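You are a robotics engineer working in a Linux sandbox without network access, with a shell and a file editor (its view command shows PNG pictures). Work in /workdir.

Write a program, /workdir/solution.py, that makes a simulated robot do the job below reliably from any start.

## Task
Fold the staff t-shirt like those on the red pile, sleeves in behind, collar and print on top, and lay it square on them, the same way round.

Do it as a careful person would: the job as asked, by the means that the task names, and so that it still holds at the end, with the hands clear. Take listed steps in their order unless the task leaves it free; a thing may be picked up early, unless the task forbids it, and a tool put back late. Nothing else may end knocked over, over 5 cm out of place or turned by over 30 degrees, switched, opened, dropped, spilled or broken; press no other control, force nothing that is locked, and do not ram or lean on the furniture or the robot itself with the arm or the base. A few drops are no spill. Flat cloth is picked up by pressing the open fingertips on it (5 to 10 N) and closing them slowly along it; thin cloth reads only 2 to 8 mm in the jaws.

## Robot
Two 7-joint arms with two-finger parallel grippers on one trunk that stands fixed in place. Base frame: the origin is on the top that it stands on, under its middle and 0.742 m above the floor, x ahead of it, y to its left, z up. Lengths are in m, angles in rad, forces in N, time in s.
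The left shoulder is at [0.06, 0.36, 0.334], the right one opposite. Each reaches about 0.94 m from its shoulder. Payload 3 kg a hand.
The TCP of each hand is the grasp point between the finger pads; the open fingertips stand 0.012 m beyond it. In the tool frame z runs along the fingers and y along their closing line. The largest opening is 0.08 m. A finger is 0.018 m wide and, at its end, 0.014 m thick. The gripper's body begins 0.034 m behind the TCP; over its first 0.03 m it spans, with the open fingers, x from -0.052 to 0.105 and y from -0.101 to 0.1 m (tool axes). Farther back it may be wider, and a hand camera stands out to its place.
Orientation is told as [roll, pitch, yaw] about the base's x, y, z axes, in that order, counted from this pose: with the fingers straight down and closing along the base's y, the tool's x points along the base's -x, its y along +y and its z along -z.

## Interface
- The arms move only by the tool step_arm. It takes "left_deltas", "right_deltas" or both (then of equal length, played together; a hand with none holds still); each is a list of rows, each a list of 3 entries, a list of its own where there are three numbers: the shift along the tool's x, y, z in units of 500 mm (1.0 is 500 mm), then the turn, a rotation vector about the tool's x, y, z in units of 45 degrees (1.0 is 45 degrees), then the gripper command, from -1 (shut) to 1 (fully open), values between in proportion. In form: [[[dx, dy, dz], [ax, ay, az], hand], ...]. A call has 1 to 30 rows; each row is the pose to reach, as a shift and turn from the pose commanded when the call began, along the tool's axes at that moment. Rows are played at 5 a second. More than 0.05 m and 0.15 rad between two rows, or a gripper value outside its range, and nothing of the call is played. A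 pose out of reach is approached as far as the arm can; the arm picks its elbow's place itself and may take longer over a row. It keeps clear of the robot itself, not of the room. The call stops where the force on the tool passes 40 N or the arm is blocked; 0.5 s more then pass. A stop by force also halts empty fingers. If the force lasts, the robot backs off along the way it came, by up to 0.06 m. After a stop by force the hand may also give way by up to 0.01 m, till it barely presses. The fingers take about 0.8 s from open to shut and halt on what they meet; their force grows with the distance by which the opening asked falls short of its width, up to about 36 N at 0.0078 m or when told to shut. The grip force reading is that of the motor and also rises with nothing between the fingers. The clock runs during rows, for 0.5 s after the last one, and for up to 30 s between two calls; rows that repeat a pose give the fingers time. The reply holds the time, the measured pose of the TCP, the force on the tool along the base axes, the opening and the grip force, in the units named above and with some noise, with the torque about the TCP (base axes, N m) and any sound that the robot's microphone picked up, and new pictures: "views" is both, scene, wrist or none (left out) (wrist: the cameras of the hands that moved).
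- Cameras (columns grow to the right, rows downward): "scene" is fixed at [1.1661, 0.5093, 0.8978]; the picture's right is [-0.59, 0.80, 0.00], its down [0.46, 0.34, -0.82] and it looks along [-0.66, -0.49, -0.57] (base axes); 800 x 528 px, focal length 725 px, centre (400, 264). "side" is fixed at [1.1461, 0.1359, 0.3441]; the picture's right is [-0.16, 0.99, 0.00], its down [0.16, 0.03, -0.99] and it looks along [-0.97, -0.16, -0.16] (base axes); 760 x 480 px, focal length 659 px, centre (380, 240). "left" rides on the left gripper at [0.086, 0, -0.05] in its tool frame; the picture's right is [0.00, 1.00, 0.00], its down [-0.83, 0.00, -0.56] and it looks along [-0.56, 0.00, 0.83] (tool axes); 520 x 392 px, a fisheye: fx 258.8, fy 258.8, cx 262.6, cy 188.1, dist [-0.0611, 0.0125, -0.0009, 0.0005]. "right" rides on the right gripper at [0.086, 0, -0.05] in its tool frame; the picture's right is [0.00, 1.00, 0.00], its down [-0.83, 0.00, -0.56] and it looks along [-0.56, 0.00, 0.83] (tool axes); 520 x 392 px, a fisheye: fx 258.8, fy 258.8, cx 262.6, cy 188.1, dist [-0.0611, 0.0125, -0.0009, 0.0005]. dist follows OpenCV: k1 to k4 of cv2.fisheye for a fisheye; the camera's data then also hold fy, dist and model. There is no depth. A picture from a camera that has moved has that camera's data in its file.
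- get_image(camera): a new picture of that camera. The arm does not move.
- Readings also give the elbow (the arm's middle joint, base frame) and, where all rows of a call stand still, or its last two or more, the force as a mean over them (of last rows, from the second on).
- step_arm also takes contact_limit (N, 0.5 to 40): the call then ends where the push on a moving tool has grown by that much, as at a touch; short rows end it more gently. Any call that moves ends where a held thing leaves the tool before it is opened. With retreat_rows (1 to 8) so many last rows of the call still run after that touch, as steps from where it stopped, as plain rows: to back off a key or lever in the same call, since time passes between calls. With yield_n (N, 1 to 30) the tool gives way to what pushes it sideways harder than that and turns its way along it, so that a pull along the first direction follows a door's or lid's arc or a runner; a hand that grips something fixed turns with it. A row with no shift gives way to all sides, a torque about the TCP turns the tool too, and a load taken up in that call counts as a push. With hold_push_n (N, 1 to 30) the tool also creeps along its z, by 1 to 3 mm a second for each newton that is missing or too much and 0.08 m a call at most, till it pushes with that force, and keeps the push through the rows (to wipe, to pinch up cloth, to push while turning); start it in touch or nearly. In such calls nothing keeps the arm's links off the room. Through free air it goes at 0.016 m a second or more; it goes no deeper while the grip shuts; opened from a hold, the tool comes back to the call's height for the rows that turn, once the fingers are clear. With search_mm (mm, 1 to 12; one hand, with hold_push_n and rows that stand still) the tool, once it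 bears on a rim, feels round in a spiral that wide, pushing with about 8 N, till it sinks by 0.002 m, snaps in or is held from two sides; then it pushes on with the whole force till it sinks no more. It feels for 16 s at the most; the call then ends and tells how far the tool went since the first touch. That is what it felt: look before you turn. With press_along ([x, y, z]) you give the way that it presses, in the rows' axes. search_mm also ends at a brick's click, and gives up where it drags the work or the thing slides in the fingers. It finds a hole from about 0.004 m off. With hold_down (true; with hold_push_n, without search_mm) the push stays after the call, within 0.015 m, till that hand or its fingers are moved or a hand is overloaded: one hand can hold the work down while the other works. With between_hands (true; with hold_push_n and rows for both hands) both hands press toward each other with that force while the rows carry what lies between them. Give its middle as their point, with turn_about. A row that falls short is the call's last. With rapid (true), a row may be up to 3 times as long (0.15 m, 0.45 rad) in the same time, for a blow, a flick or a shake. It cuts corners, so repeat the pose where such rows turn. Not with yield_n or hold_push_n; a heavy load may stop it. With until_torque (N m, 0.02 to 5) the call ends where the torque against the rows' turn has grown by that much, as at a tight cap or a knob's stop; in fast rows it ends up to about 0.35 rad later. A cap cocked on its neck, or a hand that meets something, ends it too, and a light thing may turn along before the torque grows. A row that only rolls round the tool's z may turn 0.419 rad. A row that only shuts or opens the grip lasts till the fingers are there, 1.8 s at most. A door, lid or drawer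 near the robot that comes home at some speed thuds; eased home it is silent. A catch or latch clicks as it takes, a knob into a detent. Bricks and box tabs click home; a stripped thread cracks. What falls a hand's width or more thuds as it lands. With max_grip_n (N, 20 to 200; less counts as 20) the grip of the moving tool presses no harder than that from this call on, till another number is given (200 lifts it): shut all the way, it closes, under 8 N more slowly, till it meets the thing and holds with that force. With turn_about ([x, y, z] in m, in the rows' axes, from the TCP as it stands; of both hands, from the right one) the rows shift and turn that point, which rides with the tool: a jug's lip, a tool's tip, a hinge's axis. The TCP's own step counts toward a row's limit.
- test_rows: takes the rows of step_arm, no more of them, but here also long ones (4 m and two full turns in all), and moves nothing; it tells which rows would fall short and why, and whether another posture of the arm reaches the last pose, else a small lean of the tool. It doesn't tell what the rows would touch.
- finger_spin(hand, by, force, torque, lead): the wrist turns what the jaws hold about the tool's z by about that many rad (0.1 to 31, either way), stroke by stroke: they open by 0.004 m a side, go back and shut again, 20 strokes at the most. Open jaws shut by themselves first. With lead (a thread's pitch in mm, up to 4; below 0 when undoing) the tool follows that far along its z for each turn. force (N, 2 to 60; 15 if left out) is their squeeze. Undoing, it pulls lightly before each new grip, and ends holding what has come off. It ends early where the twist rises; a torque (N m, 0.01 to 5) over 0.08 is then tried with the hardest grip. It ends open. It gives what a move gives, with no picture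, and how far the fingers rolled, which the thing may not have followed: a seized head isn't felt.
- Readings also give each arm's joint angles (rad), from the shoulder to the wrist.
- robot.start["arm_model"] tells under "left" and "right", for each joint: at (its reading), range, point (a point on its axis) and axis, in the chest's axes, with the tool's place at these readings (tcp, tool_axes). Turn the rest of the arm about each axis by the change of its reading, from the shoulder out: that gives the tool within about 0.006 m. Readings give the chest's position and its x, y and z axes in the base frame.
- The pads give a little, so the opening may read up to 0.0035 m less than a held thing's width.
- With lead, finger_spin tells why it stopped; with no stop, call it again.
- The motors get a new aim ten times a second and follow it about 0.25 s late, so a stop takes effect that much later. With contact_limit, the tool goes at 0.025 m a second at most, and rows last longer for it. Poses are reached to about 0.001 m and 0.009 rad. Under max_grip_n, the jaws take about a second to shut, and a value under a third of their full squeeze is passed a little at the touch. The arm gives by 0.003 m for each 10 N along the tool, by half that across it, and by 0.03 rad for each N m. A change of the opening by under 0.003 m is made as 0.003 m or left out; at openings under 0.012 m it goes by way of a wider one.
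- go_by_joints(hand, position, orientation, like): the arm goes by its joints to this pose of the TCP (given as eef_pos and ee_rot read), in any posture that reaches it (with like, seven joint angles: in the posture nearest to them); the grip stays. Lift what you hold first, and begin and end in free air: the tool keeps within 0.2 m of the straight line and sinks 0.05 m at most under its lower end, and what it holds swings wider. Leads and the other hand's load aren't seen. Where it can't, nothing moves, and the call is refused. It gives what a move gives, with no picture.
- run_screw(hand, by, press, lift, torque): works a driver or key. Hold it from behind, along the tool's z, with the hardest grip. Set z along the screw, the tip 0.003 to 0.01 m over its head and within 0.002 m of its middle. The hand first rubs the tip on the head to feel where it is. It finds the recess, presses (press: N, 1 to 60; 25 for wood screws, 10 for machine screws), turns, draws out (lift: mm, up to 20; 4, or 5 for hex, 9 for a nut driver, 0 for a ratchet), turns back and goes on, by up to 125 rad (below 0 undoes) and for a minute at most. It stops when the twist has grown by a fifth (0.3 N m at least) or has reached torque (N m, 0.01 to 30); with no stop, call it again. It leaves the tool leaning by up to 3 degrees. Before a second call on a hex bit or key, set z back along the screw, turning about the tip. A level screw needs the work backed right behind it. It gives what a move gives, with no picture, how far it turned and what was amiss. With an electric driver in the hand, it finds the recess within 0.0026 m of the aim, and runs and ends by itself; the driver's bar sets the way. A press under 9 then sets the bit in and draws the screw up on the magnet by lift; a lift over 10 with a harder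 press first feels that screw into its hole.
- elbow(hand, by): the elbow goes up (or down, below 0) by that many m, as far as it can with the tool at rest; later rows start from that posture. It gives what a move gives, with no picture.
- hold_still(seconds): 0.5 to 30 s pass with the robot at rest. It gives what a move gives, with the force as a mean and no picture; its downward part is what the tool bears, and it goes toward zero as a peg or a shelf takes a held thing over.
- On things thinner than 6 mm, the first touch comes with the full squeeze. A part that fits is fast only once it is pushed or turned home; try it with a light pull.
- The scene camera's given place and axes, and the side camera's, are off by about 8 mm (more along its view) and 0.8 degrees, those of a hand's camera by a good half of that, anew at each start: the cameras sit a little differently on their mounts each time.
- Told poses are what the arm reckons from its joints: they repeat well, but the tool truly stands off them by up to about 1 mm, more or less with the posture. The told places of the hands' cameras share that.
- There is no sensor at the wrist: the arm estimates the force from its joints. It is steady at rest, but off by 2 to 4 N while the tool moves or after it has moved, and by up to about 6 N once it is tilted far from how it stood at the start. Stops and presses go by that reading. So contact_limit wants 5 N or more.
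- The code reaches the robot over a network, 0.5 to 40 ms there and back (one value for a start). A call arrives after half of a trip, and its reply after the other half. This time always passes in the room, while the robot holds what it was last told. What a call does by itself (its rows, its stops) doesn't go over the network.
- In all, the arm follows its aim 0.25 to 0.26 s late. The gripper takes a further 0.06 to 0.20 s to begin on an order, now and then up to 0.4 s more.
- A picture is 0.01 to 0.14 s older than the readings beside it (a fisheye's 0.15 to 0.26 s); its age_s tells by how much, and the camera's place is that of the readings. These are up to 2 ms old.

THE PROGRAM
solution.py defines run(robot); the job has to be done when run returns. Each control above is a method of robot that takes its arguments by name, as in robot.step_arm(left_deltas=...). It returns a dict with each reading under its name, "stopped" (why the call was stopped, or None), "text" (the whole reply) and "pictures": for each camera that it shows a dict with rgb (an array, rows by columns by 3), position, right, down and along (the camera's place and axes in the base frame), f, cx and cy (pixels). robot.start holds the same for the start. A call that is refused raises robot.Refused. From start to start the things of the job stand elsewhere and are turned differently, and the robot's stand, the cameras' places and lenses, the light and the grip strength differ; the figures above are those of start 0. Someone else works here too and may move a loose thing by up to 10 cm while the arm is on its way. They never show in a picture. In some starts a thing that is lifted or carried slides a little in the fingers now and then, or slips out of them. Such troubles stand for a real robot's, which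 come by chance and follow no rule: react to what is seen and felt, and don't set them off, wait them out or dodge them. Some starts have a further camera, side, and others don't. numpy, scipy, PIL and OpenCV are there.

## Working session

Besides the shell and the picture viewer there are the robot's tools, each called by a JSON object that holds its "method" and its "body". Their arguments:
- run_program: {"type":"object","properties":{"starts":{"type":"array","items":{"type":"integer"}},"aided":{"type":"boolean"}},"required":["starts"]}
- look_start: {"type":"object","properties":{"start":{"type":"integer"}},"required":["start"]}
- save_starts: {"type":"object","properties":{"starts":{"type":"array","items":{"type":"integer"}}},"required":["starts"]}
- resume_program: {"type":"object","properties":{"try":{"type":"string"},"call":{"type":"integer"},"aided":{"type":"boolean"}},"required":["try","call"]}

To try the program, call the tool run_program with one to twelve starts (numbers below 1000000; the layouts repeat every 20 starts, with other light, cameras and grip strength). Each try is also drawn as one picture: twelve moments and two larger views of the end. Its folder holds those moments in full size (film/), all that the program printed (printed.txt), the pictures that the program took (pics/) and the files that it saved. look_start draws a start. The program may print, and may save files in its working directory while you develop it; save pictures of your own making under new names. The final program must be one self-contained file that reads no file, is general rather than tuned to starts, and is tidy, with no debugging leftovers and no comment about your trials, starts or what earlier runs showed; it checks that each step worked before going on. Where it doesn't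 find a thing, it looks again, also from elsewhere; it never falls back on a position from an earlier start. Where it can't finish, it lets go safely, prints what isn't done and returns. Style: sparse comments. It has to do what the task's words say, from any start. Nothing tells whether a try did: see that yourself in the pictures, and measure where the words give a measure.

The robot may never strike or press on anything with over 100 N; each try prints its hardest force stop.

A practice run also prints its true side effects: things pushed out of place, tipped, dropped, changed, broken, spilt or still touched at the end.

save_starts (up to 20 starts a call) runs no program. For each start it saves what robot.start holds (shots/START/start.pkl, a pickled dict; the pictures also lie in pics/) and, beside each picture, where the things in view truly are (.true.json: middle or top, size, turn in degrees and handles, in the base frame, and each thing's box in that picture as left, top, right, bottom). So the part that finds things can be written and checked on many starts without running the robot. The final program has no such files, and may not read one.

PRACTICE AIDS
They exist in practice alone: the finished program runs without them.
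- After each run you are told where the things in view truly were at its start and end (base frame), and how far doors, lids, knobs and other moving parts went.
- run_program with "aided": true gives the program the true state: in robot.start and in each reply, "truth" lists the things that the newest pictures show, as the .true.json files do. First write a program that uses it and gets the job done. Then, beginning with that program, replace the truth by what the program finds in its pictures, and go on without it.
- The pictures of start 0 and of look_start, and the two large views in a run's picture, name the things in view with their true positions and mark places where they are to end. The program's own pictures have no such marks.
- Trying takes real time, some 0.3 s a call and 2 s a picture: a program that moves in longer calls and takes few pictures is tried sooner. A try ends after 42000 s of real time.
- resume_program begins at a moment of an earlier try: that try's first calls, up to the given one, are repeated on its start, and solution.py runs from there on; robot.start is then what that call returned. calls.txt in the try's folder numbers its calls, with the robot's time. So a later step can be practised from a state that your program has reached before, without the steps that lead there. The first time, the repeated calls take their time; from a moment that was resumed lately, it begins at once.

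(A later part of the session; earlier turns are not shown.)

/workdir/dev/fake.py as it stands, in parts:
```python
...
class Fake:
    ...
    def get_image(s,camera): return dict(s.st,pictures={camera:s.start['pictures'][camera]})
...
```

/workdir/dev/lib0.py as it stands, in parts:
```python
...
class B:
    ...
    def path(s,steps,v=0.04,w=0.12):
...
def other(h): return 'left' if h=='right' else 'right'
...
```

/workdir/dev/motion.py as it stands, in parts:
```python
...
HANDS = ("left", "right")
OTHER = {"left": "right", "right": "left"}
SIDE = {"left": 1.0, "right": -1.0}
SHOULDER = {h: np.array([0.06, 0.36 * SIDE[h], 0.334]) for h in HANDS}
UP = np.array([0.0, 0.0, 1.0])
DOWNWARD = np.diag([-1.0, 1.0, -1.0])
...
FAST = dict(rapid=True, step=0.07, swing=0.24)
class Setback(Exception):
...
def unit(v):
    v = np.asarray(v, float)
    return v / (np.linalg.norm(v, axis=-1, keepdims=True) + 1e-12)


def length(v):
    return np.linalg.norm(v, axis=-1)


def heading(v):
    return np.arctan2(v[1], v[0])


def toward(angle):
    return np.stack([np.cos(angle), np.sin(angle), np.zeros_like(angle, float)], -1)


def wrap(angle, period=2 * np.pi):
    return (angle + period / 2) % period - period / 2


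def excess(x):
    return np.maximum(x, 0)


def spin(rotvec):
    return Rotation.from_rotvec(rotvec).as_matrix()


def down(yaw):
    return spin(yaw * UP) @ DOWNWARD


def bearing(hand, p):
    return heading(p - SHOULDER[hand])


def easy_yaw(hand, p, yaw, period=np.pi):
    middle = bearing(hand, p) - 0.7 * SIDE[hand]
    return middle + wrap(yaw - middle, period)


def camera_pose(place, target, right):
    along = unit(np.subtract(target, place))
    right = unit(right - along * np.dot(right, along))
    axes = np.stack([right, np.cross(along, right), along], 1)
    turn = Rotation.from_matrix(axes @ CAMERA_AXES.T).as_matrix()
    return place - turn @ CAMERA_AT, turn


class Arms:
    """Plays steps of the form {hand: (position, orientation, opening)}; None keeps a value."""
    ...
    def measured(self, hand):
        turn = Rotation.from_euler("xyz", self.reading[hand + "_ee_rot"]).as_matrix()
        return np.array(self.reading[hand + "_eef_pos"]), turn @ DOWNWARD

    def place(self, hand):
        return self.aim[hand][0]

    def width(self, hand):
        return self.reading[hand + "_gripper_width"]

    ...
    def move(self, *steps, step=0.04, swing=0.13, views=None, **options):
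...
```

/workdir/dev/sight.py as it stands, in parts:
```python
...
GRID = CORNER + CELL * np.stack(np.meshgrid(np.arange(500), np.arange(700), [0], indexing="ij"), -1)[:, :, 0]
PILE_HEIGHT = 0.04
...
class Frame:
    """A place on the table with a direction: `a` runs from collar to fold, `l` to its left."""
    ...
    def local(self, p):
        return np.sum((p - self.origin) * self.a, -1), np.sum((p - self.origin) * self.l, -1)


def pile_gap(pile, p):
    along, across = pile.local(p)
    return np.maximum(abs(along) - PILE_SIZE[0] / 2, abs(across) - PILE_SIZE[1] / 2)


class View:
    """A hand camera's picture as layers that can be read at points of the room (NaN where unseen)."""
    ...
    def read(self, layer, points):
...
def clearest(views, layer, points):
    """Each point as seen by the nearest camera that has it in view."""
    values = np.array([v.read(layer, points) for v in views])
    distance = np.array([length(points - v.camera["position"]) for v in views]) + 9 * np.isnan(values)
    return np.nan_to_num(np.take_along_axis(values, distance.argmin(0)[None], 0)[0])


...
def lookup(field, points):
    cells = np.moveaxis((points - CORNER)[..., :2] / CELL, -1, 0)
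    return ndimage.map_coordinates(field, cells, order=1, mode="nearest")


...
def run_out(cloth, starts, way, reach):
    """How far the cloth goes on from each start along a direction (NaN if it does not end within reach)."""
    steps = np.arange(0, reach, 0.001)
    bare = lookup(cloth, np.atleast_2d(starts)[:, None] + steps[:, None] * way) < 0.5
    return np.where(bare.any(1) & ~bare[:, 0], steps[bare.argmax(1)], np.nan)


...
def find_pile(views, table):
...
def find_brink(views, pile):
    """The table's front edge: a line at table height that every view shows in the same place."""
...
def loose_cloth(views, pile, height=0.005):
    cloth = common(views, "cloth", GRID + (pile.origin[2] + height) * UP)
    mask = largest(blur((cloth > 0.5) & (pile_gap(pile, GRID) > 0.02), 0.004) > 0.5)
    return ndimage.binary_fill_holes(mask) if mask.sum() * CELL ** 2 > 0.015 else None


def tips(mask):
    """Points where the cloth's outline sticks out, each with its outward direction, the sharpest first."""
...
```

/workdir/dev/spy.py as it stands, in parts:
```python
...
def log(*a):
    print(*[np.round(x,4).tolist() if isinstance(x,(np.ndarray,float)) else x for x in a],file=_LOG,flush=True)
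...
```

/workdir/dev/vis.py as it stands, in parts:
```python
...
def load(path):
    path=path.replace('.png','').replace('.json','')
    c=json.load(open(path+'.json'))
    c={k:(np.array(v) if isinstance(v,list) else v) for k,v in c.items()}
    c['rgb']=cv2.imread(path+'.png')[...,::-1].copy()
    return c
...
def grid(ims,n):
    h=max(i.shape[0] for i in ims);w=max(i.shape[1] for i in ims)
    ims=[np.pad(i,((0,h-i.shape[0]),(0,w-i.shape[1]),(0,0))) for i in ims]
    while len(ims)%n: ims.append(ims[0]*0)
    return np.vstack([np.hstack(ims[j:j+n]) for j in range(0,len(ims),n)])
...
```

View /workdir/v/a.jpg

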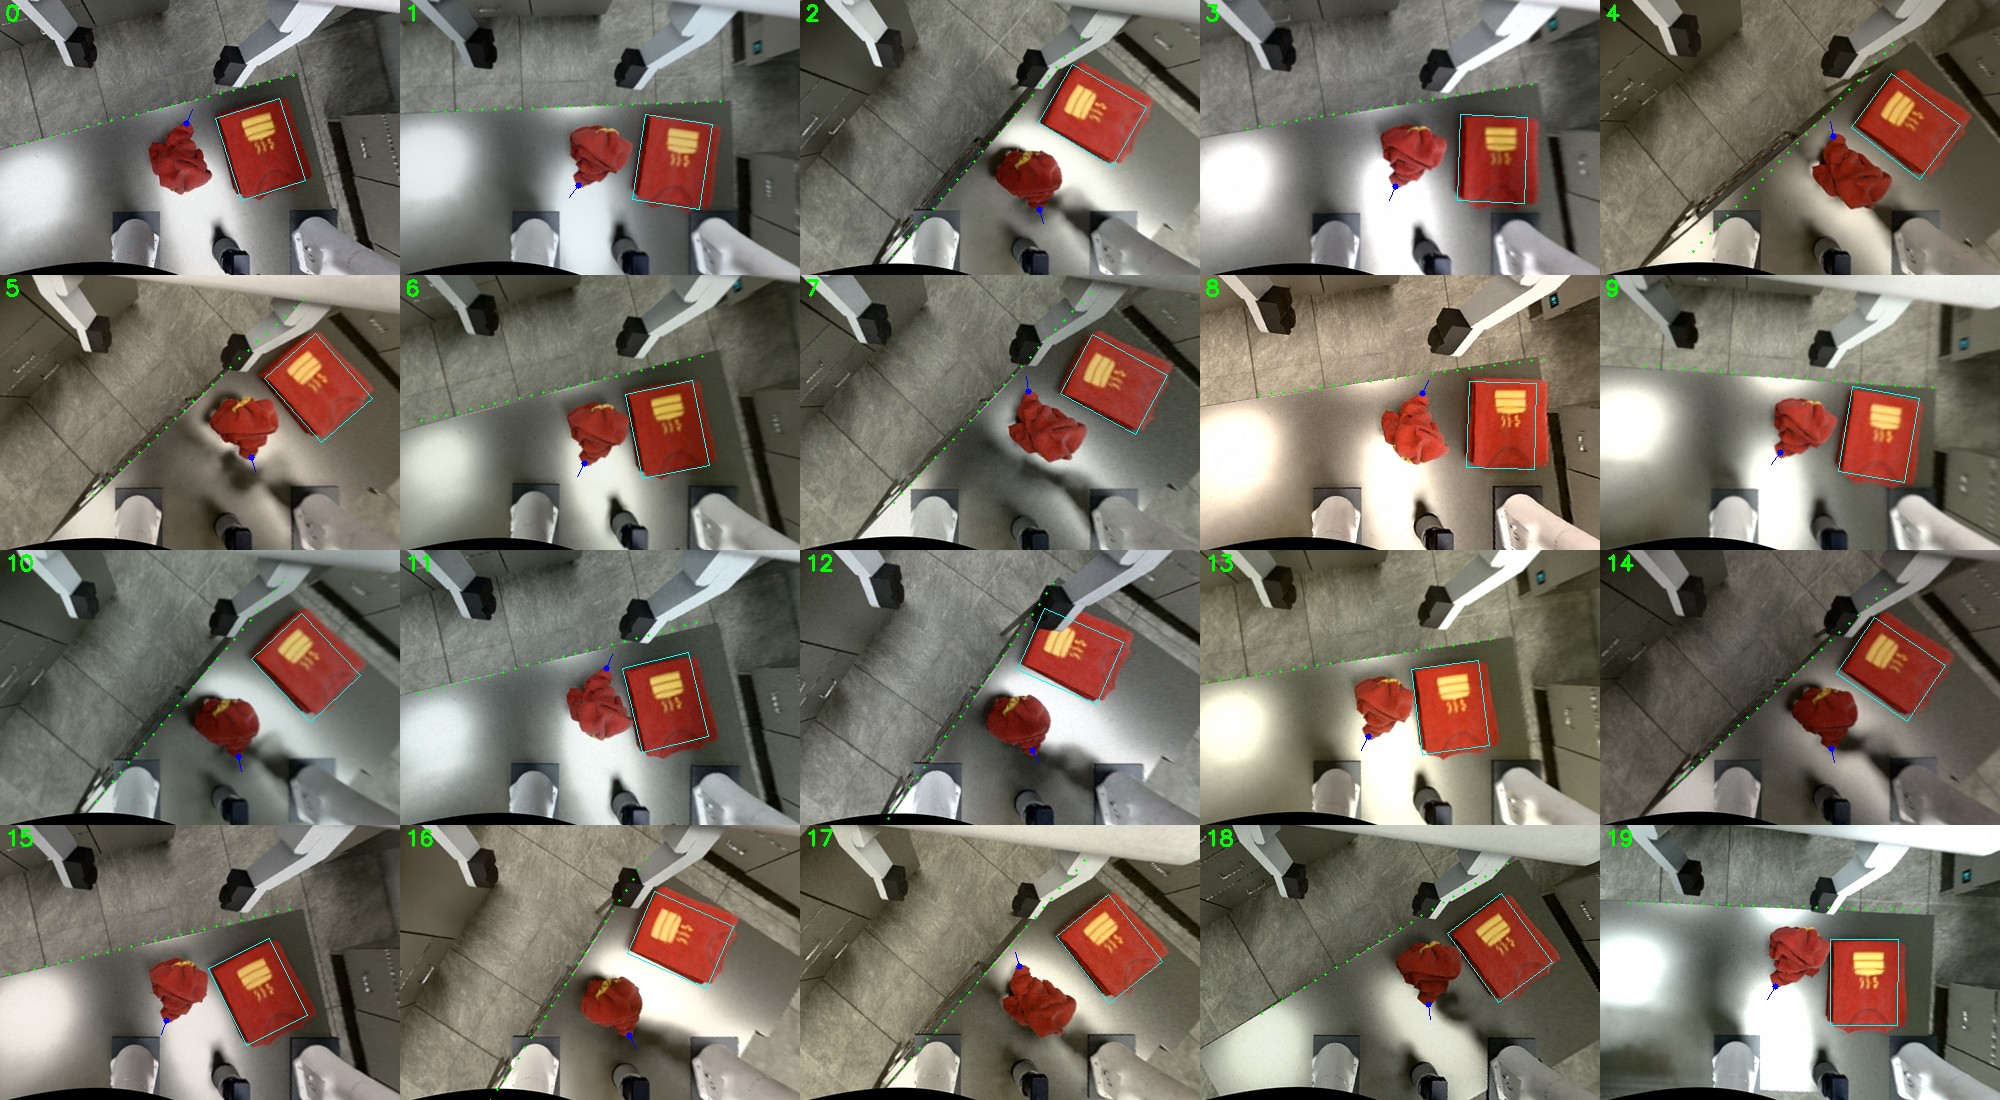

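```bash
cd /workdir
ls dev runs | head -40; python3 -c "
import pickle;o=pickle.load(open('dev/layouts.pkl','rb'));print(len(o),o[4])"
```

```text
dev:
e1.py
e2.py
e3.py
e4.py
e5.py
fake.py
layouts.pkl
lg.sh
lib0.py
mont.py
motion.py
sight.py
spy.py
t_survey.py
tops.py
tr.py
vis.py

runs:
002_start0
002_start2
003_start1
003_start12
003_start15
003_start16
003_start17
003_start19
003_start3
003_start4
003_start5
003_start8
004_start0
005_start0
005_start1
005_start12
005_start17
005_start19
005_start9
006_start0
20 (array([ 0.49424548, -0.32341214, -0.005     ]), np.float64(0.9258608562328541), array([ 0.67851748, -0.13227324, -0.005     ]), np.float64(0.8036878085932511), (array([ 0.455 , -0.0325,  0.    ]), array([0.98837057, 0.15206452, 0.        ])))
```

```bash
cd /workdir && cat > dev/plan.py <<'E'


LEVEL = np.array([1.0, 1.0, 0.0])
HALF_BODY = 0.23
CREASE = 0.138
SHOULDER_GRIP = 0.20


def awkward(hand, p):
    """How hard it is for a hand to work above a point: too near or far, or by the mast or the other arm."""
    p, own = p * LEVEL, SHOULDER[hand] * LEVEL
    reach = length(p - own)
    past = own + unit(p - own) * np.clip(-unit(p - own) @ own, 0, reach)[..., None]
    return (0.5 * excess(0.30 - reach) + 3 * excess(0.22 - reach) + 3 * excess(reach - 0.74)
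            + 3 * excess(0.21 - length(p)) + 3 * excess(0.14 - length(past))
            + 3 * excess(0.25 - length(p - SHOULDER[OTHER[hand]] * LEVEL)))


def choose_site(pile, brink, angles, spots, grips):
    """The best place for the neck. Spots are (along, across, need to be on the table, need to be off the pile)."""
    x, y, angle = (m.ravel() for m in np.meshgrid(np.arange(0.08, 0.62, 0.01), np.arange(-0.35, 0.5, 0.01), angles))
    sites = Frame(np.stack([x, y, np.full_like(x, pile.origin[2])], -1), angle)
    cost = sum(awkward(hand, sites(along, across)) for hand, along, across in grips)
    for along, across, on_table, off_pile in spots:
        p = sites(along, across)
        blocked = excess(0.075 - length(p)) + sum(excess(0.11 - length((p - s) * LEVEL)) for s in SHOULDER.values())
        over = brink.local(p)[0]
        cost = cost + on_table * (excess(over + 0.015) + 0.03 * excess(over + 0.1) + blocked)
        cost = cost + off_pile * (excess(0.02 - pile_gap(pile, p)) + 0.03 * excess(0.08 - pile_gap(pile, p)))
    best = np.argmin(cost)
    return Frame(sites.origin[best], angle[best]), cost[best]


def halving_site(pile, brink, facing):
    """`facing` is 1 if the print hangs away from the robot, else -1."""
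    spots = [(along, across, on_table, off_pile) for along in (0.0, 0.17, 0.33) for across, on_table, off_pile in
             ((-0.23, 0.3, 0.15), (-0.12, 1, 1), (0, 2, 2), (0.14, 3, 3), (0.23, 1, 1))]
    grips = [(h, along, facing * SIDE[h] * SHOULDER_GRIP) for h in HANDS for along in (0.045, 0.33)]
    grips += [("right", 0.035, CREASE), ("left", 0.305, CREASE)]
    angles = np.arange(-10, 81, 5.0) if facing > 0 else np.arange(110, 206, 5.0)
    return choose_site(pile, brink, np.radians(angles), spots, grips)


def spreading_site(pile, brink, holder, facing):
    side = facing * SIDE[holder]
    spots = [(along, across, 2, 2) for along in (-0.01, 0.07) for across in np.linspace(-0.23, 0.23, 5)]
    spots += [(along, side * across, 0.4, 0.02) for along, across in ((0.15, 0.3), (0.3, 0.1), (0.35, -0.05), (0.35, -0.2))]
    grips = [(h, 0.045, facing * SIDE[h] * SHOULDER_GRIP) for h in HANDS]
    grips += [(holder, 0.14, 0.335 * side), (OTHER[holder], 0.32, -0.22 * side)]
    return choose_site(pile, brink, np.radians(np.arange(-60, 61, 5.0) + 90 * (1 - facing)), spots, grips)
E
cat > dev/t_plan.py <<'E'
import sys,glob,time; sys.path.insert(0,'dev')
from vis import *
exec(''.join(open(f'dev/{n}.py').read() for n in('motion','sight','plan')))
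o=pickle.load(open('dev/layouts.pkl','rb')); ims=[]
for s in range(20):
    pile,br=Frame(*o[s][:2]),Frame(*o[s][2:4]); t0=time.time()
    hs={f:halving_site(pile,br,f) for f in(1,-1)}; f=min(hs,key=lambda f:hs[f][1])
    sp,c=spreading_site(pile,br,'left' if f>0 else 'right',f)
    print(s,*[(f,np.round(h.origin[:2],2).tolist(),round(np.degrees(h.angle)),round(float(c),2)) for f,(h,c) in hs.items()],'spread',np.round(sp.origin[:2],2),round(np.degrees(sp.angle)),round(c,2),round(time.time()-t0,1))
    im=np.full((275,400,3),255,np.uint8); px=lambda p:(int((0.9-p[1])/.004),int((1.0-p[0])/.004))
    cv2.line(im,px(br(0,-.3)),px(br(0,1.3)),(0,0,0))
    cv2.fillPoly(im,[np.array([px(pile(a*.172,b*.135)) for a,b in((1,1),(1,-1),(-1,-1),(-1,1))])],(255,150,150))
    for p,r in(((0,0),.05),((.06,.36),.08),((.06,-.36),.08)): cv2.circle(im,px(p),int(r/.004),(120,120,120),-1)
    h=hs[f][0]
    cv2.polylines(im,[np.array([px(h(a,b)) for a,b in((0,0),(-.02,.08),(.03,.23),(.14,.35),(.25,.23),(.33,.23),(.33,-.23),(.25,-.23),(.14,-.35),(.03,-.23),(-.02,-.08))])],True,(0,0,255))
    cv2.line(im,px(h(.035,.138)),px(h(.305,.138)),(0,0,255),2)
    cv2.polylines(im,[np.array([px(sp(a,b)) for a,b in((.14,.35),(.03,.23),(-.02,.08),(0,0),(.35,0),(0,0),(-.02,-.08),(.03,-.23),(.14,-.35))])],False,(0,160,0))
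    cv2.putText(im,str(s),(5,20),0,0.7,(0,0,0),2); ims.append(im)
cv2.imwrite('v/a.jpg',grid(ims,5)[...,::-1],[1,90])
E
python3 dev/t_plan.py
```

```text
0 (1, [0.23, 0.06], 5, 0.19) (-1, [0.52, 0.3], 175, 0.13) spread [0.45 0.46] 185 0.02 1.3
1 (1, [0.23, 0.08], 0, 0.13) (-1, [0.55, 0.36], 180, 0.08) spread [0.46 0.47] 185 0.0 1.3
2 (1, [0.31, -0.24], 45, 0.21) (-1, [0.47, -0.13], 110, 0.36) spread [ 0.21 -0.34] 20 0.01 1.3
3 (1, [0.23, 0.02], 5, 0.08) (-1, [0.52, 0.34], 180, 0.11) spread [0.21 0.34] -20 0.0 1.3
4 (1, [0.25, -0.24], 25, 0.23) (-1, [0.51, 0.05], 195, 0.36) spread [ 0.21 -0.35] 15 0.01 1.3
5 (1, [0.27, -0.21], 30, 0.04) (-1, [0.56, 0.03], 200, 0.13) spread [ 0.21 -0.35] 15 0.01 1.3
6 (1, [0.22, 0.04], 5, 0.2) (-1, [0.52, 0.3], 175, 0.15) spread [0.27 0.48] 200 0.02 1.3
7 (1, [0.25, -0.18], 25, 0.04) (-1, [0.54, 0.06], 200, 0.12) spread [ 0.27 -0.08] 10 0.0 1.4
8 (1, [0.22, 0.06], 0, 0.06) (-1, [0.53, 0.33], 180, 0.09) spread [0.21 0.34] -20 0.0 1.3
9 (1, [0.24, 0.12], -5, 0.06) (-1, [0.59, 0.33], 175, 0.04) spread [0.48 0.39] 175 0.0 1.3
10 (1, [0.27, -0.21], 30, 0.16) (-1, [0.49, -0.15], 110, 0.24) spread [ 0.21 -0.35] 15 0.01 1.5
11 (1, [0.23, 0.08], 0, 0.15) (-1, [0.52, 0.3], 175, 0.12) spread [0.45 0.47] 185 0.02 1.3
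12 (1, [0.35, -0.24], 70, 0.2) (-1, [0.47, -0.11], 110, 0.34) spread [ 0.25 -0.35] 0 0.0 1.3
13 (1, [0.23, 0.06], 5, 0.27) (-1, [0.52, 0.34], 180, 0.1) spread [0.46 0.47] 185 0.01 1.3
14 (1, [0.27, -0.17], 30, 0.17) (-1, [0.52, 0.08], 200, 0.25) spread [ 0.21 -0.34] 20 0.01 1.3
15 (1, [0.2, 0.09], -10, 0.28) (-1, [0.52, 0.3], 175, 0.16) spread [ 0.55 -0.35] 165 0.02 1.4
16 (1, [0.29, -0.16], 35, 0.2) (-1, [0.52, 0.11], 205, 0.3) spread [ 0.21 -0.34] 20 0.0 1.4
17 (1, [0.25, -0.2], 25, 0.18) (-1, [0.52, 0.04], 195, 0.26) spread [ 0.21 -0.34] 20 0.01 1.5
18 (1, [0.24, -0.11], 25, 0.04) (-1, [0.48, -0.12], 110, 0.08) spread [ 0.21 -0.35] 15 0.01 1.4
19 (1, [0.28, 0.19], -10, 0.03) (-1, [0.61, 0.25], 170, 0.01) spread [0.48 0.29] 160 0.0 1.3
```

View /workdir/v/a.jpg

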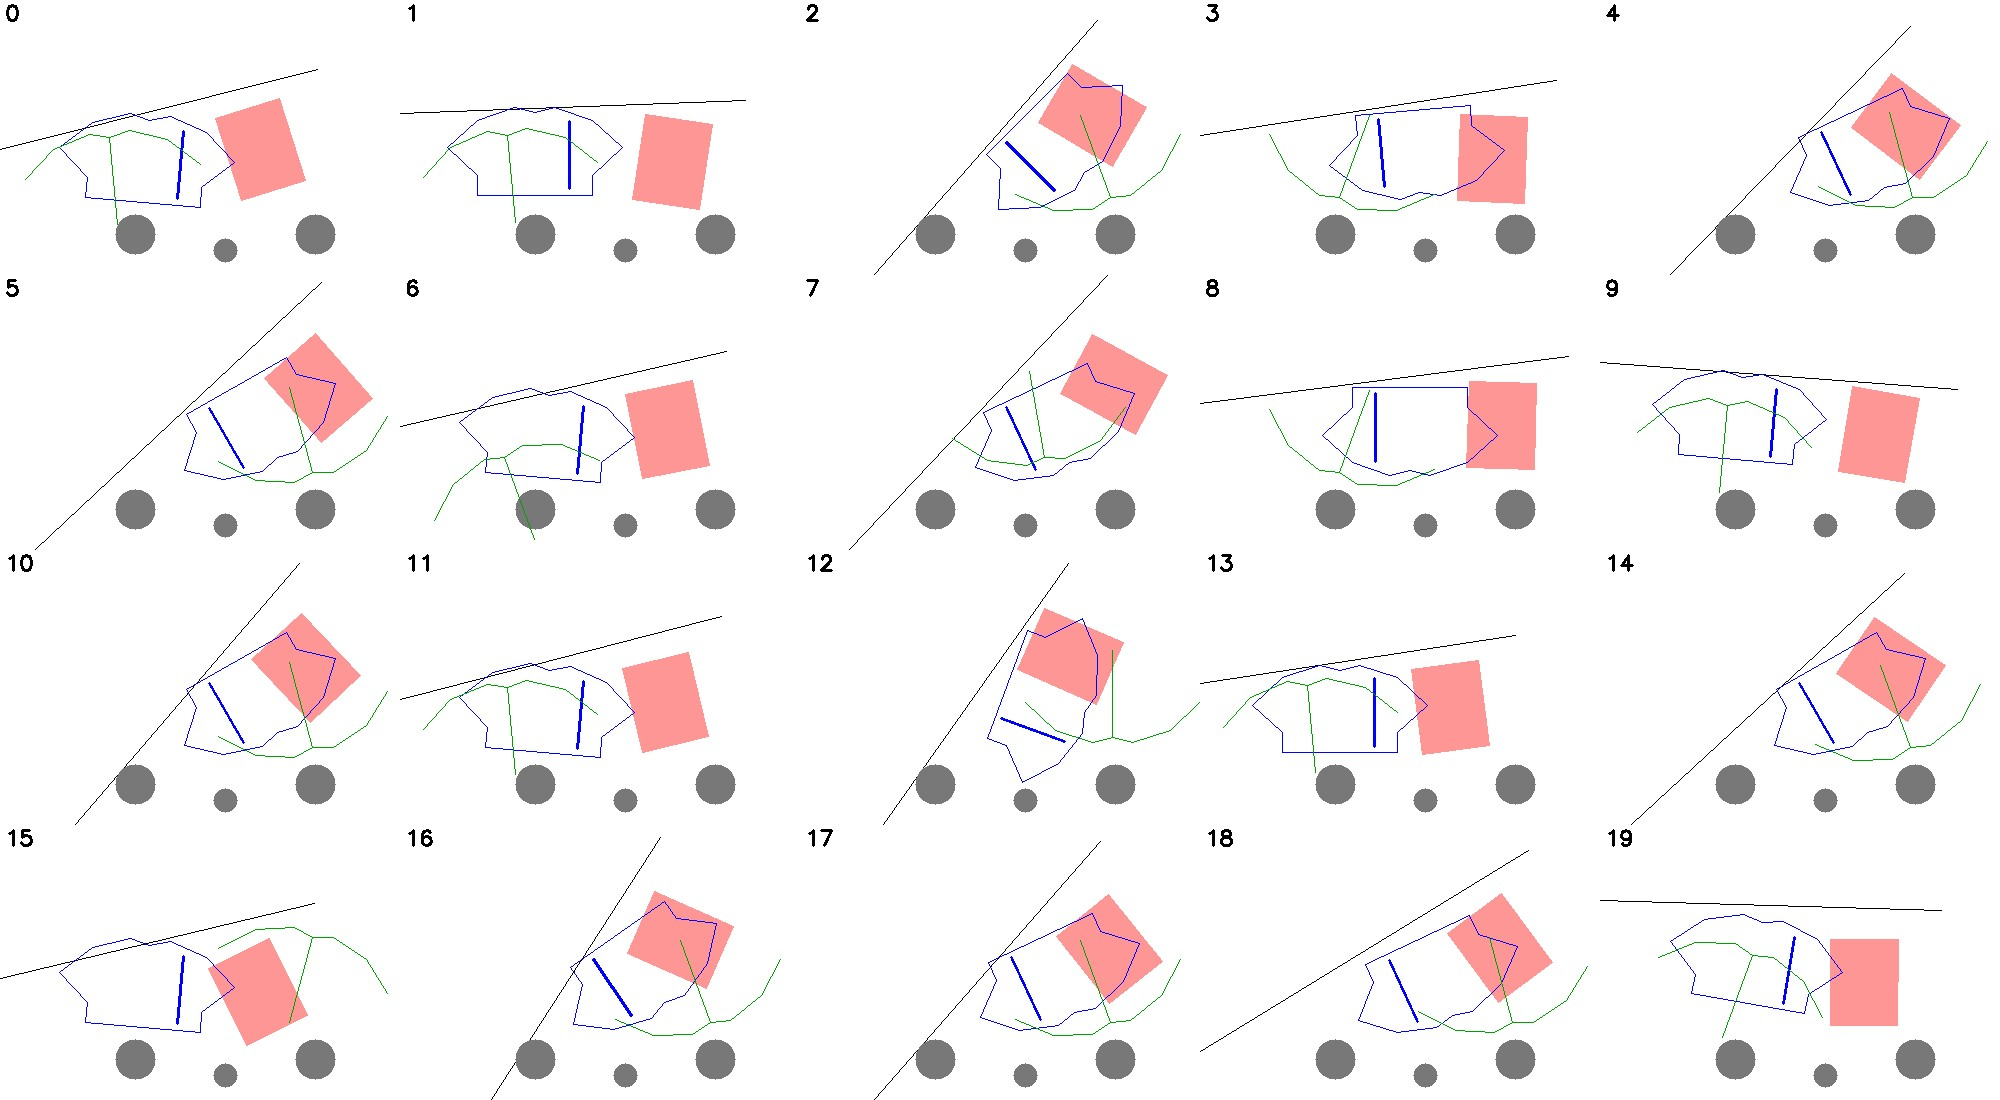

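```bash
cd /workdir && python3 - <<'E'
s=open('dev/plan.py').read()
s=s.replace("over = brink.local(p)[0]","over = np.maximum(brink.local(p)[0], -0.1 - brink.local(p)[1])")
s=s.replace("np.arange(-0.35, 0.5, 0.01)","np.arange(-0.28, 0.42, 0.01)")
s+='''

LIMB_RADII = np.array([0.04, 0.04, 0.04, 0.03, 0.06, 0.065, 0.055, 0.085, 0.07, 0.07, 0.08, 0.07])
PALM = np.array([[-0.052, 0, -0.034], [0.105, 0, -0.034], [0, 0.1, -0.034], [0, -0.1, -0.034]])
TILTS = np.array([(x, y, 0) for x in np.arange(-1.6, 1.61, 0.08) for y in np.arange(-1.6, 1.61, 0.08)
                  if np.hypot(x, y) < 1.62])


def limbs(hand, p, turn):
    """Spheres along an arm with its elbow up, and the distance from its shoulder to its wrist."""
    x, y, z = np.moveaxis(turn, -1, 0)
    shoulder = SHOULDER[hand]
    back = shoulder - (p - 0.207 * z)
    wrist = p - 0.207 * z + 0.088 * unit(back - z * np.sum(back * z, -1, keepdims=True))
    span, way = length(wrist - shoulder), unit(wrist - shoulder)
    cos = np.clip((span ** 2 - 0.0475) / (0.654 * span), -1, 1)[..., None]
    elbow = shoulder + 0.327 * (cos * way + np.sqrt(1 - cos ** 2) * unit(UP - way * way[..., 2:]))
    spheres = [p - 0.065 * z + s * y for s in (-0.07, 0, 0.07)] + [p - 0.06 * z + 0.086 * x]
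    spheres += [p - s * z for s in (0.14, 0.207, 0.25)] + [wrist + s * (elbow - wrist) for s in (0, 0.33, 0.66, 1)]
    return np.stack(spheres + [(elbow + shoulder) / 2], -2), span


def strain(hand, p, turns, pile, other=None):
    spheres, span = limbs(hand, p, turns)
    cost = excess(0.25 - span) + 3 * excess(0.22 - span) + excess(span - 0.68) + 3 * excess(span - 0.71)
    cost += excess(LIMB_RADII + 0.05 - length(spheres * LEVEL)).max(-1)
    for h, shoulder in SHOULDER.items():
        gap = spheres - shoulder
        gap[..., 2] = excess(gap[..., 2])
        cost += excess(LIMB_RADII + 0.11 - length(gap))[..., :7 if h == hand else None].max(-1)
    palm = p + np.swapaxes(turns @ PALM.T, -1, -2)
    floor = pile.origin[2] + PILE_HEIGHT * (pile_gap(pile, palm) < 0.01)
    cost += 5 * excess(floor + 0.018 - palm[..., 2]).max(-1)
    if other is not None:
        gaps = length(spheres[..., None, :] - limbs(OTHER[hand], *other[:2])[0])
        cost += excess(LIMB_RADII[:, None] + LIMB_RADII + 0.04 - gaps).max((-1, -2))
    return cost


def best_pair(options, pile, standing):
    """From {hand: (position, orientations, their costs)}, the orientations that suit both arms."""
    chosen, poses = {}, {h: None if h in options else standing[h] for h in HANDS}
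    for hand in list(options) * len(options):
        p, turns, cost = options[hand]
        chosen[hand] = np.argmin(cost + strain(hand, p, turns, pile, poses[OTHER[hand]]))
        poses[hand] = (p, turns[chosen[hand]])
    return chosen
'''
open('dev/plan.py','w').write(s)
s=open('dev/sight.py').read()
s+='''

def lowest_corner(views, axis):
    """The lowest part of the hanging cloth, from its outlines in several views."""
    span = np.arange(-0.17, 0.17, 0.005)
    points = axis * [1, 1, 0] + np.stack(np.meshgrid(span, span, np.arange(0.19, 0.42, 0.005), indexing="ij"), -1)
    labels, count = ndimage.label(np.all([v.read("cloth", points) > 0.5 for v in views], 0))
    solid = points[(np.bincount(labels.ravel()) > 250)[labels] & (labels > 0)]
    if not len(solid):
        return None
    bottom = solid[np.argsort(solid[:, 2])[3]]
    end = solid[(solid[:, 2] < bottom[2] + 0.03) & (length(solid - bottom) < 0.06)]
    return np.append(end.mean(0)[:2], bottom[2])
'''
open('dev/sight.py','w').write(s)
E
cat > dev/e6.py <<'E'


HANG = np.array([0.38, 0.0, 1.04])


class Job:
    def __init__(self, robot):
        self.arms = Arms(robot)
        self.yaw = {h: 0.0 for h in HANDS}
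        self.table = 0.0
        self.pile = self.brink = None

    def go(self, *steps, **options):
        if not self.arms.move(*steps, **options):
            raise Setback(self.arms.reading["stopped"] or "a pose was out of reach")

    def overhead(self, hand, target, height, yaw=None):
        self.yaw[hand] = bearing(hand, target) if yaw is None else yaw
        ahead = toward(self.yaw[hand])
        return camera_pose(target + height * UP, target + 0.2 * height * ahead, np.cross(UP, ahead))

    def parked(self, hand):
        self.yaw[hand] = 0.0
        return np.array([0.45, 0.5 * SIDE[hand], 0.38]), down(0.0)

    def look(self, *steps):
        self.go(*steps, {"rows": 2}, views="both", **FAST)
        return [View(self.arms.reading["pictures"][h]) for h in steps[-1]]

    def route(self, *stations):
        """Steps through stations {hand: (position, yaw, tilt)}, each hand leaning as its arm needs."""
        steps, now = [], {}
        for hand in HANDS:
            p, turn, _ = self.arms.aim[hand]
            now[hand] = (p, self.yaw[hand], unit(np.cross(-UP, turn[:, 2])) * np.arccos(min(1, -turn[2, 2])))
        standing, leaning = dict(self.arms.aim), {h: now[h][2] for h in HANDS}
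        for station in stations:
            goal = {h: (*station[h], np.zeros(3))[:3] for h in HANDS if h in station}
            count = int(np.ceil(max(max(length(g[0] - now[h][0]) / 0.14, abs(g[1] - now[h][1]) / 0.7, 1)
                                    for h, g in goal.items())))
            for f in np.arange(1, count + 1) / count:
                options, tilts = {}, {}
                for h in goal:
                    p, yaw, tilt = (a + f * (b - a) for a, b in zip(now[h], goal[h]))
                    tilts[h] = (TILTS + tilt)[length(TILTS + tilt) < 1.7]
                    cost = 0.04 * length(tilts[h] - tilt) ** 2 + 0.01 * length(tilts[h] - leaning[h]) ** 2
                    options[h] = (p, spin(tilts[h]) @ down(yaw), cost)
                for h, i in best_pair(options, self.pile, standing).items():
                    standing[h], leaning[h] = (options[h][0], options[h][1][i]), tilts[h][i]
                steps.append({h: standing[h] for h in goal})
            now.update(goal)
            self.yaw.update({h: g[1] for h, g in goal.items()})
        return steps

    def pinch(self, grips, opening, slack=0.15, push=None):
        """Pinch up cloth at {hand: (point, yaw)}; a hand leans only about its closing line."""
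        twist, tilt = (m.ravel() for m in np.meshgrid(np.linspace(-slack, slack, 13), np.linspace(-0.64, 0.64, 33)))
        options = {h: (p + 0.016 * UP, spin((yaw + twist)[:, None] * UP) @ DOWNWARD @ spin(tilt[:, None] * [0, 1, 0]),
                       0.1 * tilt ** 2 + 0.02 * (twist / slack) ** 2) for h, (p, yaw) in grips.items()}
        chosen = best_pair(options, self.pile, self.arms.aim)
        turns = {h: options[h][1][i] for h, i in chosen.items()}
        spots = {h: grips[h][0] - 0.006 * turns[h][:, 2] * LEVEL for h in grips}
        above = {h: (spots[h] + 0.12 * UP, grips[h][1] + twist[i], tilt[i] * turns[h][:, 1]) for h, i in chosen.items()}
        log('pinch',{h:(np.round(spots[h],3).tolist(),round(above[h][1],2),round(tilt[i],2),round(float(strain(h,options[h][0],turns[h],self.pile)),3)) for h,i in chosen.items()})
        self.go(*self.route(above), {h: (spots[h] + 0.06 * UP, turns[h], opening) for h in grips},
                {"step": 0.012, **{h: (spots[h] + 0.028 * UP,) for h in grips}}, **FAST)
        if push:
            self.go({"rows": 6, **{h: () for h in grips}}, {h: (None, None, 0.0) for h in grips}, hold_push_n=push,views='both')
            for h in grips:
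                self.arms.aim[h] = (*self.arms.measured(h), 0.0)
        else:
            for h in grips:
                self.arms.move({h: (spots[h] - 0.012 * UP,)}, step=0.004, contact_limit=5)
            self.go({h: (None, None, 0.0) for h in grips},views='both')
        if min(self.arms.width(h) for h in grips) < 0.001:
            raise Setback("the pinch came up empty")

    def survey(self):
        views = self.look({"left": self.overhead("left", np.array([0.5, 0.3, 0]), 0.58),
                           "right": self.overhead("right", np.array([0.38, -0.16, 0]), 0.62)})
        self.pile, _ = find_pile(views, -0.005)
        self.brink = find_brink(views, self.pile)
        return loose_cloth(views, self.pile)

    def lift_by_tip(self, hand, heap):
        tip, out = tips(heap)[0]
        views = self.look({"left": self.parked("left"), "right": self.overhead("right", self.pile.origin, 0.5, self.pile.angle)})
        self.pile, fit = find_pile(views[1:], -0.005); log('pile',self.pile.origin,np.degrees(self.pile.angle),fit)
        views = self.look({hand: self.overhead(hand, tip + 0.03 * out, 0.36), OTHER[hand]: self.parked(OTHER[hand])})
        heap = loose_cloth(views[:1], self.pile)
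        tip, out = tips(heap)[0]
        spot = GRID[heap][length(GRID[heap] - tip) < 0.04].mean(0)
        self.pinch({hand: (spot, easy_yaw(hand, spot, heading(out)))}, 0.06, slack=1.2)
        self.table = self.arms.place(hand)[2] - 0.0165
        self.pile.origin[2] = self.table
        middle, yaw = GRID[heap].mean(0), bearing(hand, HANG)
        self.go(*self.route({hand: ((spot + middle) / 2 + 0.25 * UP, self.yaw[hand])}, {hand: (middle + 0.65 * UP, yaw)},
                            {hand: (HANG, yaw, 1.45 * toward(yaw - np.pi / 2))}), **FAST)

    def take_lowest(self, hand):
        def way(degrees):
            return toward(SIDE[hand] * np.radians(degrees))

        views, eye = [], HANG * LEVEL + 0.22 * UP
        for d in (way(92), way(148), way(120)):
            views += self.look({hand: camera_pose(eye - 0.3 * d, eye + 0.065 * UP, np.cross(UP, d))})
        corner = lowest_corner(views, HANG); log('corner',corner)
        if corner is None:
            raise Setback("no hanging corner in view")
        self.yaw[hand] = heading(d)
        turn, spot = spin(1.6 * np.cross(d, UP)) @ down(heading(d)), corner + 0.024 * UP
        self.go({hand: (spot - 0.11 * d, turn, 0.08)}, {hand: (spot + 0.008 * d,), "step": 0.025}, views='both', **FAST)
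        self.go({hand: (None, None, 0.0)})
        if self.arms.width(hand) < 0.0005:
            raise Setback("missed the hanging corner")

    def spread(self, holder, facing):
        taker, side = OTHER[holder], facing * SIDE[holder]
        site, _ = spreading_site(self.pile, self.brink, holder, facing)
        span = length(self.arms.place(holder) - self.arms.place(taker)) - 0.03
        log('spread',site.origin,np.degrees(site.angle),span)
        base = wrap(site.angle, np.pi)

        def hold(along, up, slope=0.66, across=0.32):
            p = site(along, side * across, up)
            return {holder: (p, base - SIDE[holder] * 1.4), taker: (p + span * (np.sin(slope) * UP - side * np.cos(slope) * site.l), base - SIDE[taker] * 1.4)}

        self.go(*self.route(hold(0.1, 0.56, 0.1, 0.36), hold(0.0, 0.27)), {"rows": 3}, views='both', **FAST)
        self.arms.robot.get_image(camera='side') if 'side' in self.arms.robot.start['pictures'] else 0
        self.go(*self.route(hold(-0.04, 0.22), hold(0.10, 0.10), hold(0.17, 0.035)), step=0.035)
        last = site(0.32, -0.2 * side, 0.33)
        self.go({holder: (None, None, 0.08)})
        self.go(*self.route({holder: (self.arms.place(holder) + 0.2 * UP, self.yaw[holder]), taker: (last, self.yaw[taker])},
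                            {taker: (site(0.34, -0.15 * side, 0.13), self.yaw[taker])}), step=0.048)
        self.go({taker: (None, None, 0.08)})
        return site

    def view_site(self, site, facing, along):
        yaw = wrap(site.angle, np.pi)
        rise = {h: (self.arms.place(h) * LEVEL + 0.25 * UP, self.yaw[h]) for h in HANDS}
        return self.look(*self.route(rise), {h: (*self.overhead(h, site(along, 0.18 * facing * SIDE[h]), 0.48, yaw), 0.08) for h in HANDS})

    def take_shoulders(self, site, facing):
        views = self.view_site(site, facing, 0.08)
        cloth = clearest(views, "cloth", GRID + (self.table + 0.004) * UP)
        neck = np.array(self.arms.robot.shirt['neck']) * LEVEL + self.table * UP
        k = VAR['k']; grips = {}
        for h in HANDS:
            s = facing * SIDE[h]
            arc = neck + (k + 0.004) * toward(site.angle + s * np.radians(np.arange(135, 30, -0.5)))
            ok = (lookup(cloth, arc) > 0.5) & (pile_gap(self.pile, arc) > 0.01)
            i = ok.argmax() if ok.any() else 100
            spot = arc[min(i + int(0.022 / k / np.radians(0.5)), len(arc) - 1)]
            grips[h] = spot + UP * PILE_HEIGHT * (pile_gap(self.pile, spot) < 0.01)
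        yaw = heading(grips["left"] - grips["right"]) - np.pi / 2
        self.pinch({h: (p, yaw) for h, p in grips.items()}, VAR['so'], slack=0.5, push=VAR['push'])

    def halve(self, facing):
        site, _ = halving_site(self.pile, self.brink, facing)
        half = length((self.arms.place("left") - self.arms.place("right")) * LEVEL) / 2 - 0.004
        yaw = wrap(site.angle, np.pi)
        level = 0.022 + 0.36 * (VAR['k'] - 0.14)
        drop = 0.66 - level + 0.012
        log('halve',site.origin,np.degrees(site.angle),half,drop)

        def hold(along, up, tilt=0.0):
            return {h: (site(along, facing * SIDE[h] * half, up), yaw, -tilt * site.l) for h in HANDS}

        back = facing * toward(self.yaw["left"])
        rise = {h: (self.arms.place(h) + 0.25 * UP + 0.12 * back, self.yaw[h]) for h in HANDS}
        self.go(*self.route(rise, hold(0.12, drop + 0.06)), **FAST)
        self.go(*self.route(hold(-0.04, drop + 0.05)), {"rows": 5}, views='both')
        self.arms.robot.get_image(camera='side') if 'side' in self.arms.robot.start['pictures'] else 0
        self.go(*self.route(hold(-0.03, drop + 0.01), hold(0.14, drop - 0.10), hold(0.35, drop - 0.32)), step=0.03, views='scene')
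        self.go(*self.route(hold(0.17, 0.12), hold(level, 0.03, 0.3)), step=0.03, views='scene') if False else None
        end = hold(level, 0.025, 0.3)
        for h in HANDS:
            end[h][0][2] += PILE_HEIGHT * (pile_gap(self.pile, end[h][0]) < 0.04) + 0.015 * (pile_gap(self.pile, end[h][0]) < 0.12)
        self.go(*self.route(hold(0.19, 0.14), end), step=0.03, views='scene')
        self.go({h: (None, None, 0.04) for h in HANDS})
        return site

    def take_crease(self, site, facing):
        views = self.view_site(site, facing, 0.16)
        cloth = clearest(views, "cloth", GRID + (self.table + 0.008) * UP)
        shirt = Frame(np.array(self.arms.robot.shirt['neck']) * LEVEL + self.table * UP, site.angle)
        fold = 0.15 + np.nanmedian(run_out(cloth, shirt(0.15, CREASE + np.linspace(-.02, .02, 5)), shirt.a, 0.28))
        log('crease',shirt.origin,fold)
        yaw = site.angle
        self.pinch({"right": (shirt(0.035, CREASE), yaw), "left": (shirt(fold - 0.028, CREASE), yaw - np.pi * (facing < 0))}, VAR['ro'], push=VAR['rpush'])
        return shirt, fold

    def lay_on_pile(self, shirt, fold):
        pile = self.pile
        span = length(self.arms.place("left") - self.arms.place("right"))
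        start, turn = shirt(0.035 + span / 2), wrap(pile.angle - shirt.angle + 1) - 1
        flip = {h: np.pi * round((self.yaw[h] - shirt.angle) / np.pi) for h in HANDS}
        middle = pile(0.035 + span / 2 - fold / 2 + 0.005)

        def hold(across, up, tilt=0.0, share=1.0):
            f = Frame(start + share * (middle - start), shirt.angle + share * turn)
            station = {h: (f(SIDE[h] * span / 2, across, PILE_HEIGHT + up), f.angle + flip[h], -tilt * f.a) for h in HANDS}
            for h, (p, _, _) in station.items():
                while length(p - SHOULDER[h]) > 0.925:
                    p += 0.003 * f.l
            return station

        self.go(*self.route(hold(CREASE - 0.01, 0.06, share=0), hold(0.0, 0.3, share=0)), views='scene')
        self.go(*self.route(hold(0.04, 0.53, share=0.15), *[hold(0.04 + 0.08 * s, 0.54, share=s) for s in np.linspace(0.15, 1, 2 + int(abs(turn) / 0.4))[1:]]), {"rows": 5}, views='both')
        self.arms.robot.get_image(camera='side') if 'side' in self.arms.robot.start['pictures'] else 0
        self.go(*self.route(hold(0.10, 0.50), hold(-0.15, 0.285)), step=0.025, views='scene')
        self.go(*self.route(hold(0.01, 0.125, 0.3), hold(0.125, 0.03, 0.5)), step=0.025, views='both')
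        self.go({h: (None, None, 0.035) for h in HANDS})
        self.go({h: (self.arms.place(h) - 0.07 * self.arms.aim[h][1][:, 2],) for h in HANDS}, step=0.02)
        self.look(*self.route({h: (self.arms.place(h) + 0.15 * UP, self.yaw[h]) for h in HANDS}),
                  {"left": (*self.parked("left"), 0.08), "right": (*self.overhead("right", pile.origin, 0.46, pile.angle), 0.08)})
        self.arms.robot.get_image(camera='side') if 'side' in self.arms.robot.start['pictures'] else 0


VAR={}
XS=[(.36,.183),(.405,.124),(.311,.008),(.412,.079),(.311,-.072),(.421,-.047),(.391,.128),(.398,-.067),(.376,.064),(.424,.104),(.314,.011),(.383,.114),(.333,.055),(.396,.184),(.352,.025),(.374,.199),(.303,.069),(.3,-.039),(.444,.007),(.495,.132)]
def run(robot):
    n=int(np.argmin(length(np.array(XS)-robot.shirt['centre'][:2])))
    facing,k,so,push,ro,rpush={19:(-1,.2,.04,None,.05,None),9:(-1,.17,.03,6,.06,8),13:(-1,.23,.04,6,.04,8),0:(1,.2,.03,None,.05,8),8:(1,.2,.04,6,.06,None),3:(1,.23,.03,None,.05,8),
       5:(1,.2,.04,None,.05,8),7:(1,.23,.04,6,.06,8),18:(1,.17,.04,None,.06,None),12:(1,.2,.03,6,.05,8),17:(1,.17,.03,None,.05,None),14:(1,.2,.04,6,.04,8)}.get(n,(1,.2,.04,6,.05,8))
    VAR.update(k=k,so=so,push=push,ro=ro,rpush=rpush); log(n,facing,VAR)
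    job = Job(robot)
    heap = job.survey()
    holder = "left" if facing > 0 else "right"
    job.lift_by_tip(holder, heap)
    job.take_lowest(OTHER[holder])
    site = job.spread(holder, facing)
    job.take_shoulders(site, facing)
    site = job.halve(facing)
    job.lay_on_pile(*job.take_crease(site, facing))
E
sed -i 's/return toward(SIDE\[hand\] \* np.radians(degrees))/return toward(-SIDE[hand] * np.radians(degrees))/' dev/e6.py
python3 dev/t_plan.py | cut -d's' -f1,2 | sed 's/(1,.*spread/ /'
```

```text
0   [0.42 0.41] 175 0.03 1.3
1   [0.47 0.39] 175 0.01 1.3
2   [ 0.25 -0.2 ] 15 0.02 1.2
3   [0.21 0.34] -20 0.0 1.2
4   [ 0.21 -0.22] 10 0.05 1.2
5   [ 0.27 -0.1 ] 10 0.01 1.2
6   [0.31 0.41] 185 0.03 1.2
7   [ 0.27 -0.08] 10 0.0 1.3
8   [0.21 0.34] -20 0.0 1.2
9   [0.48 0.39] 175 0.0 1.2
10   [ 0.21 -0.28] 15 0.03 1.2
11   [0.43 0.4 ] 175 0.03 1.2
12   [ 0.27 -0.1 ] 10 0.02 1.3
13   [0.46 0.4 ] 175 0.02 1.2
14   [ 0.23 -0.16] 10 0.04 1.3
15   [0.31 0.41] 185 0.03 1.3
16   [ 0.26 -0.16] 15 0.03 1.2
17   [ 0.2  -0.28] 10 0.05 1.2
18   [0.27 0.  ] 0 0.01 1.2
19   [0.48 0.29] 160 0.0 1.2
```

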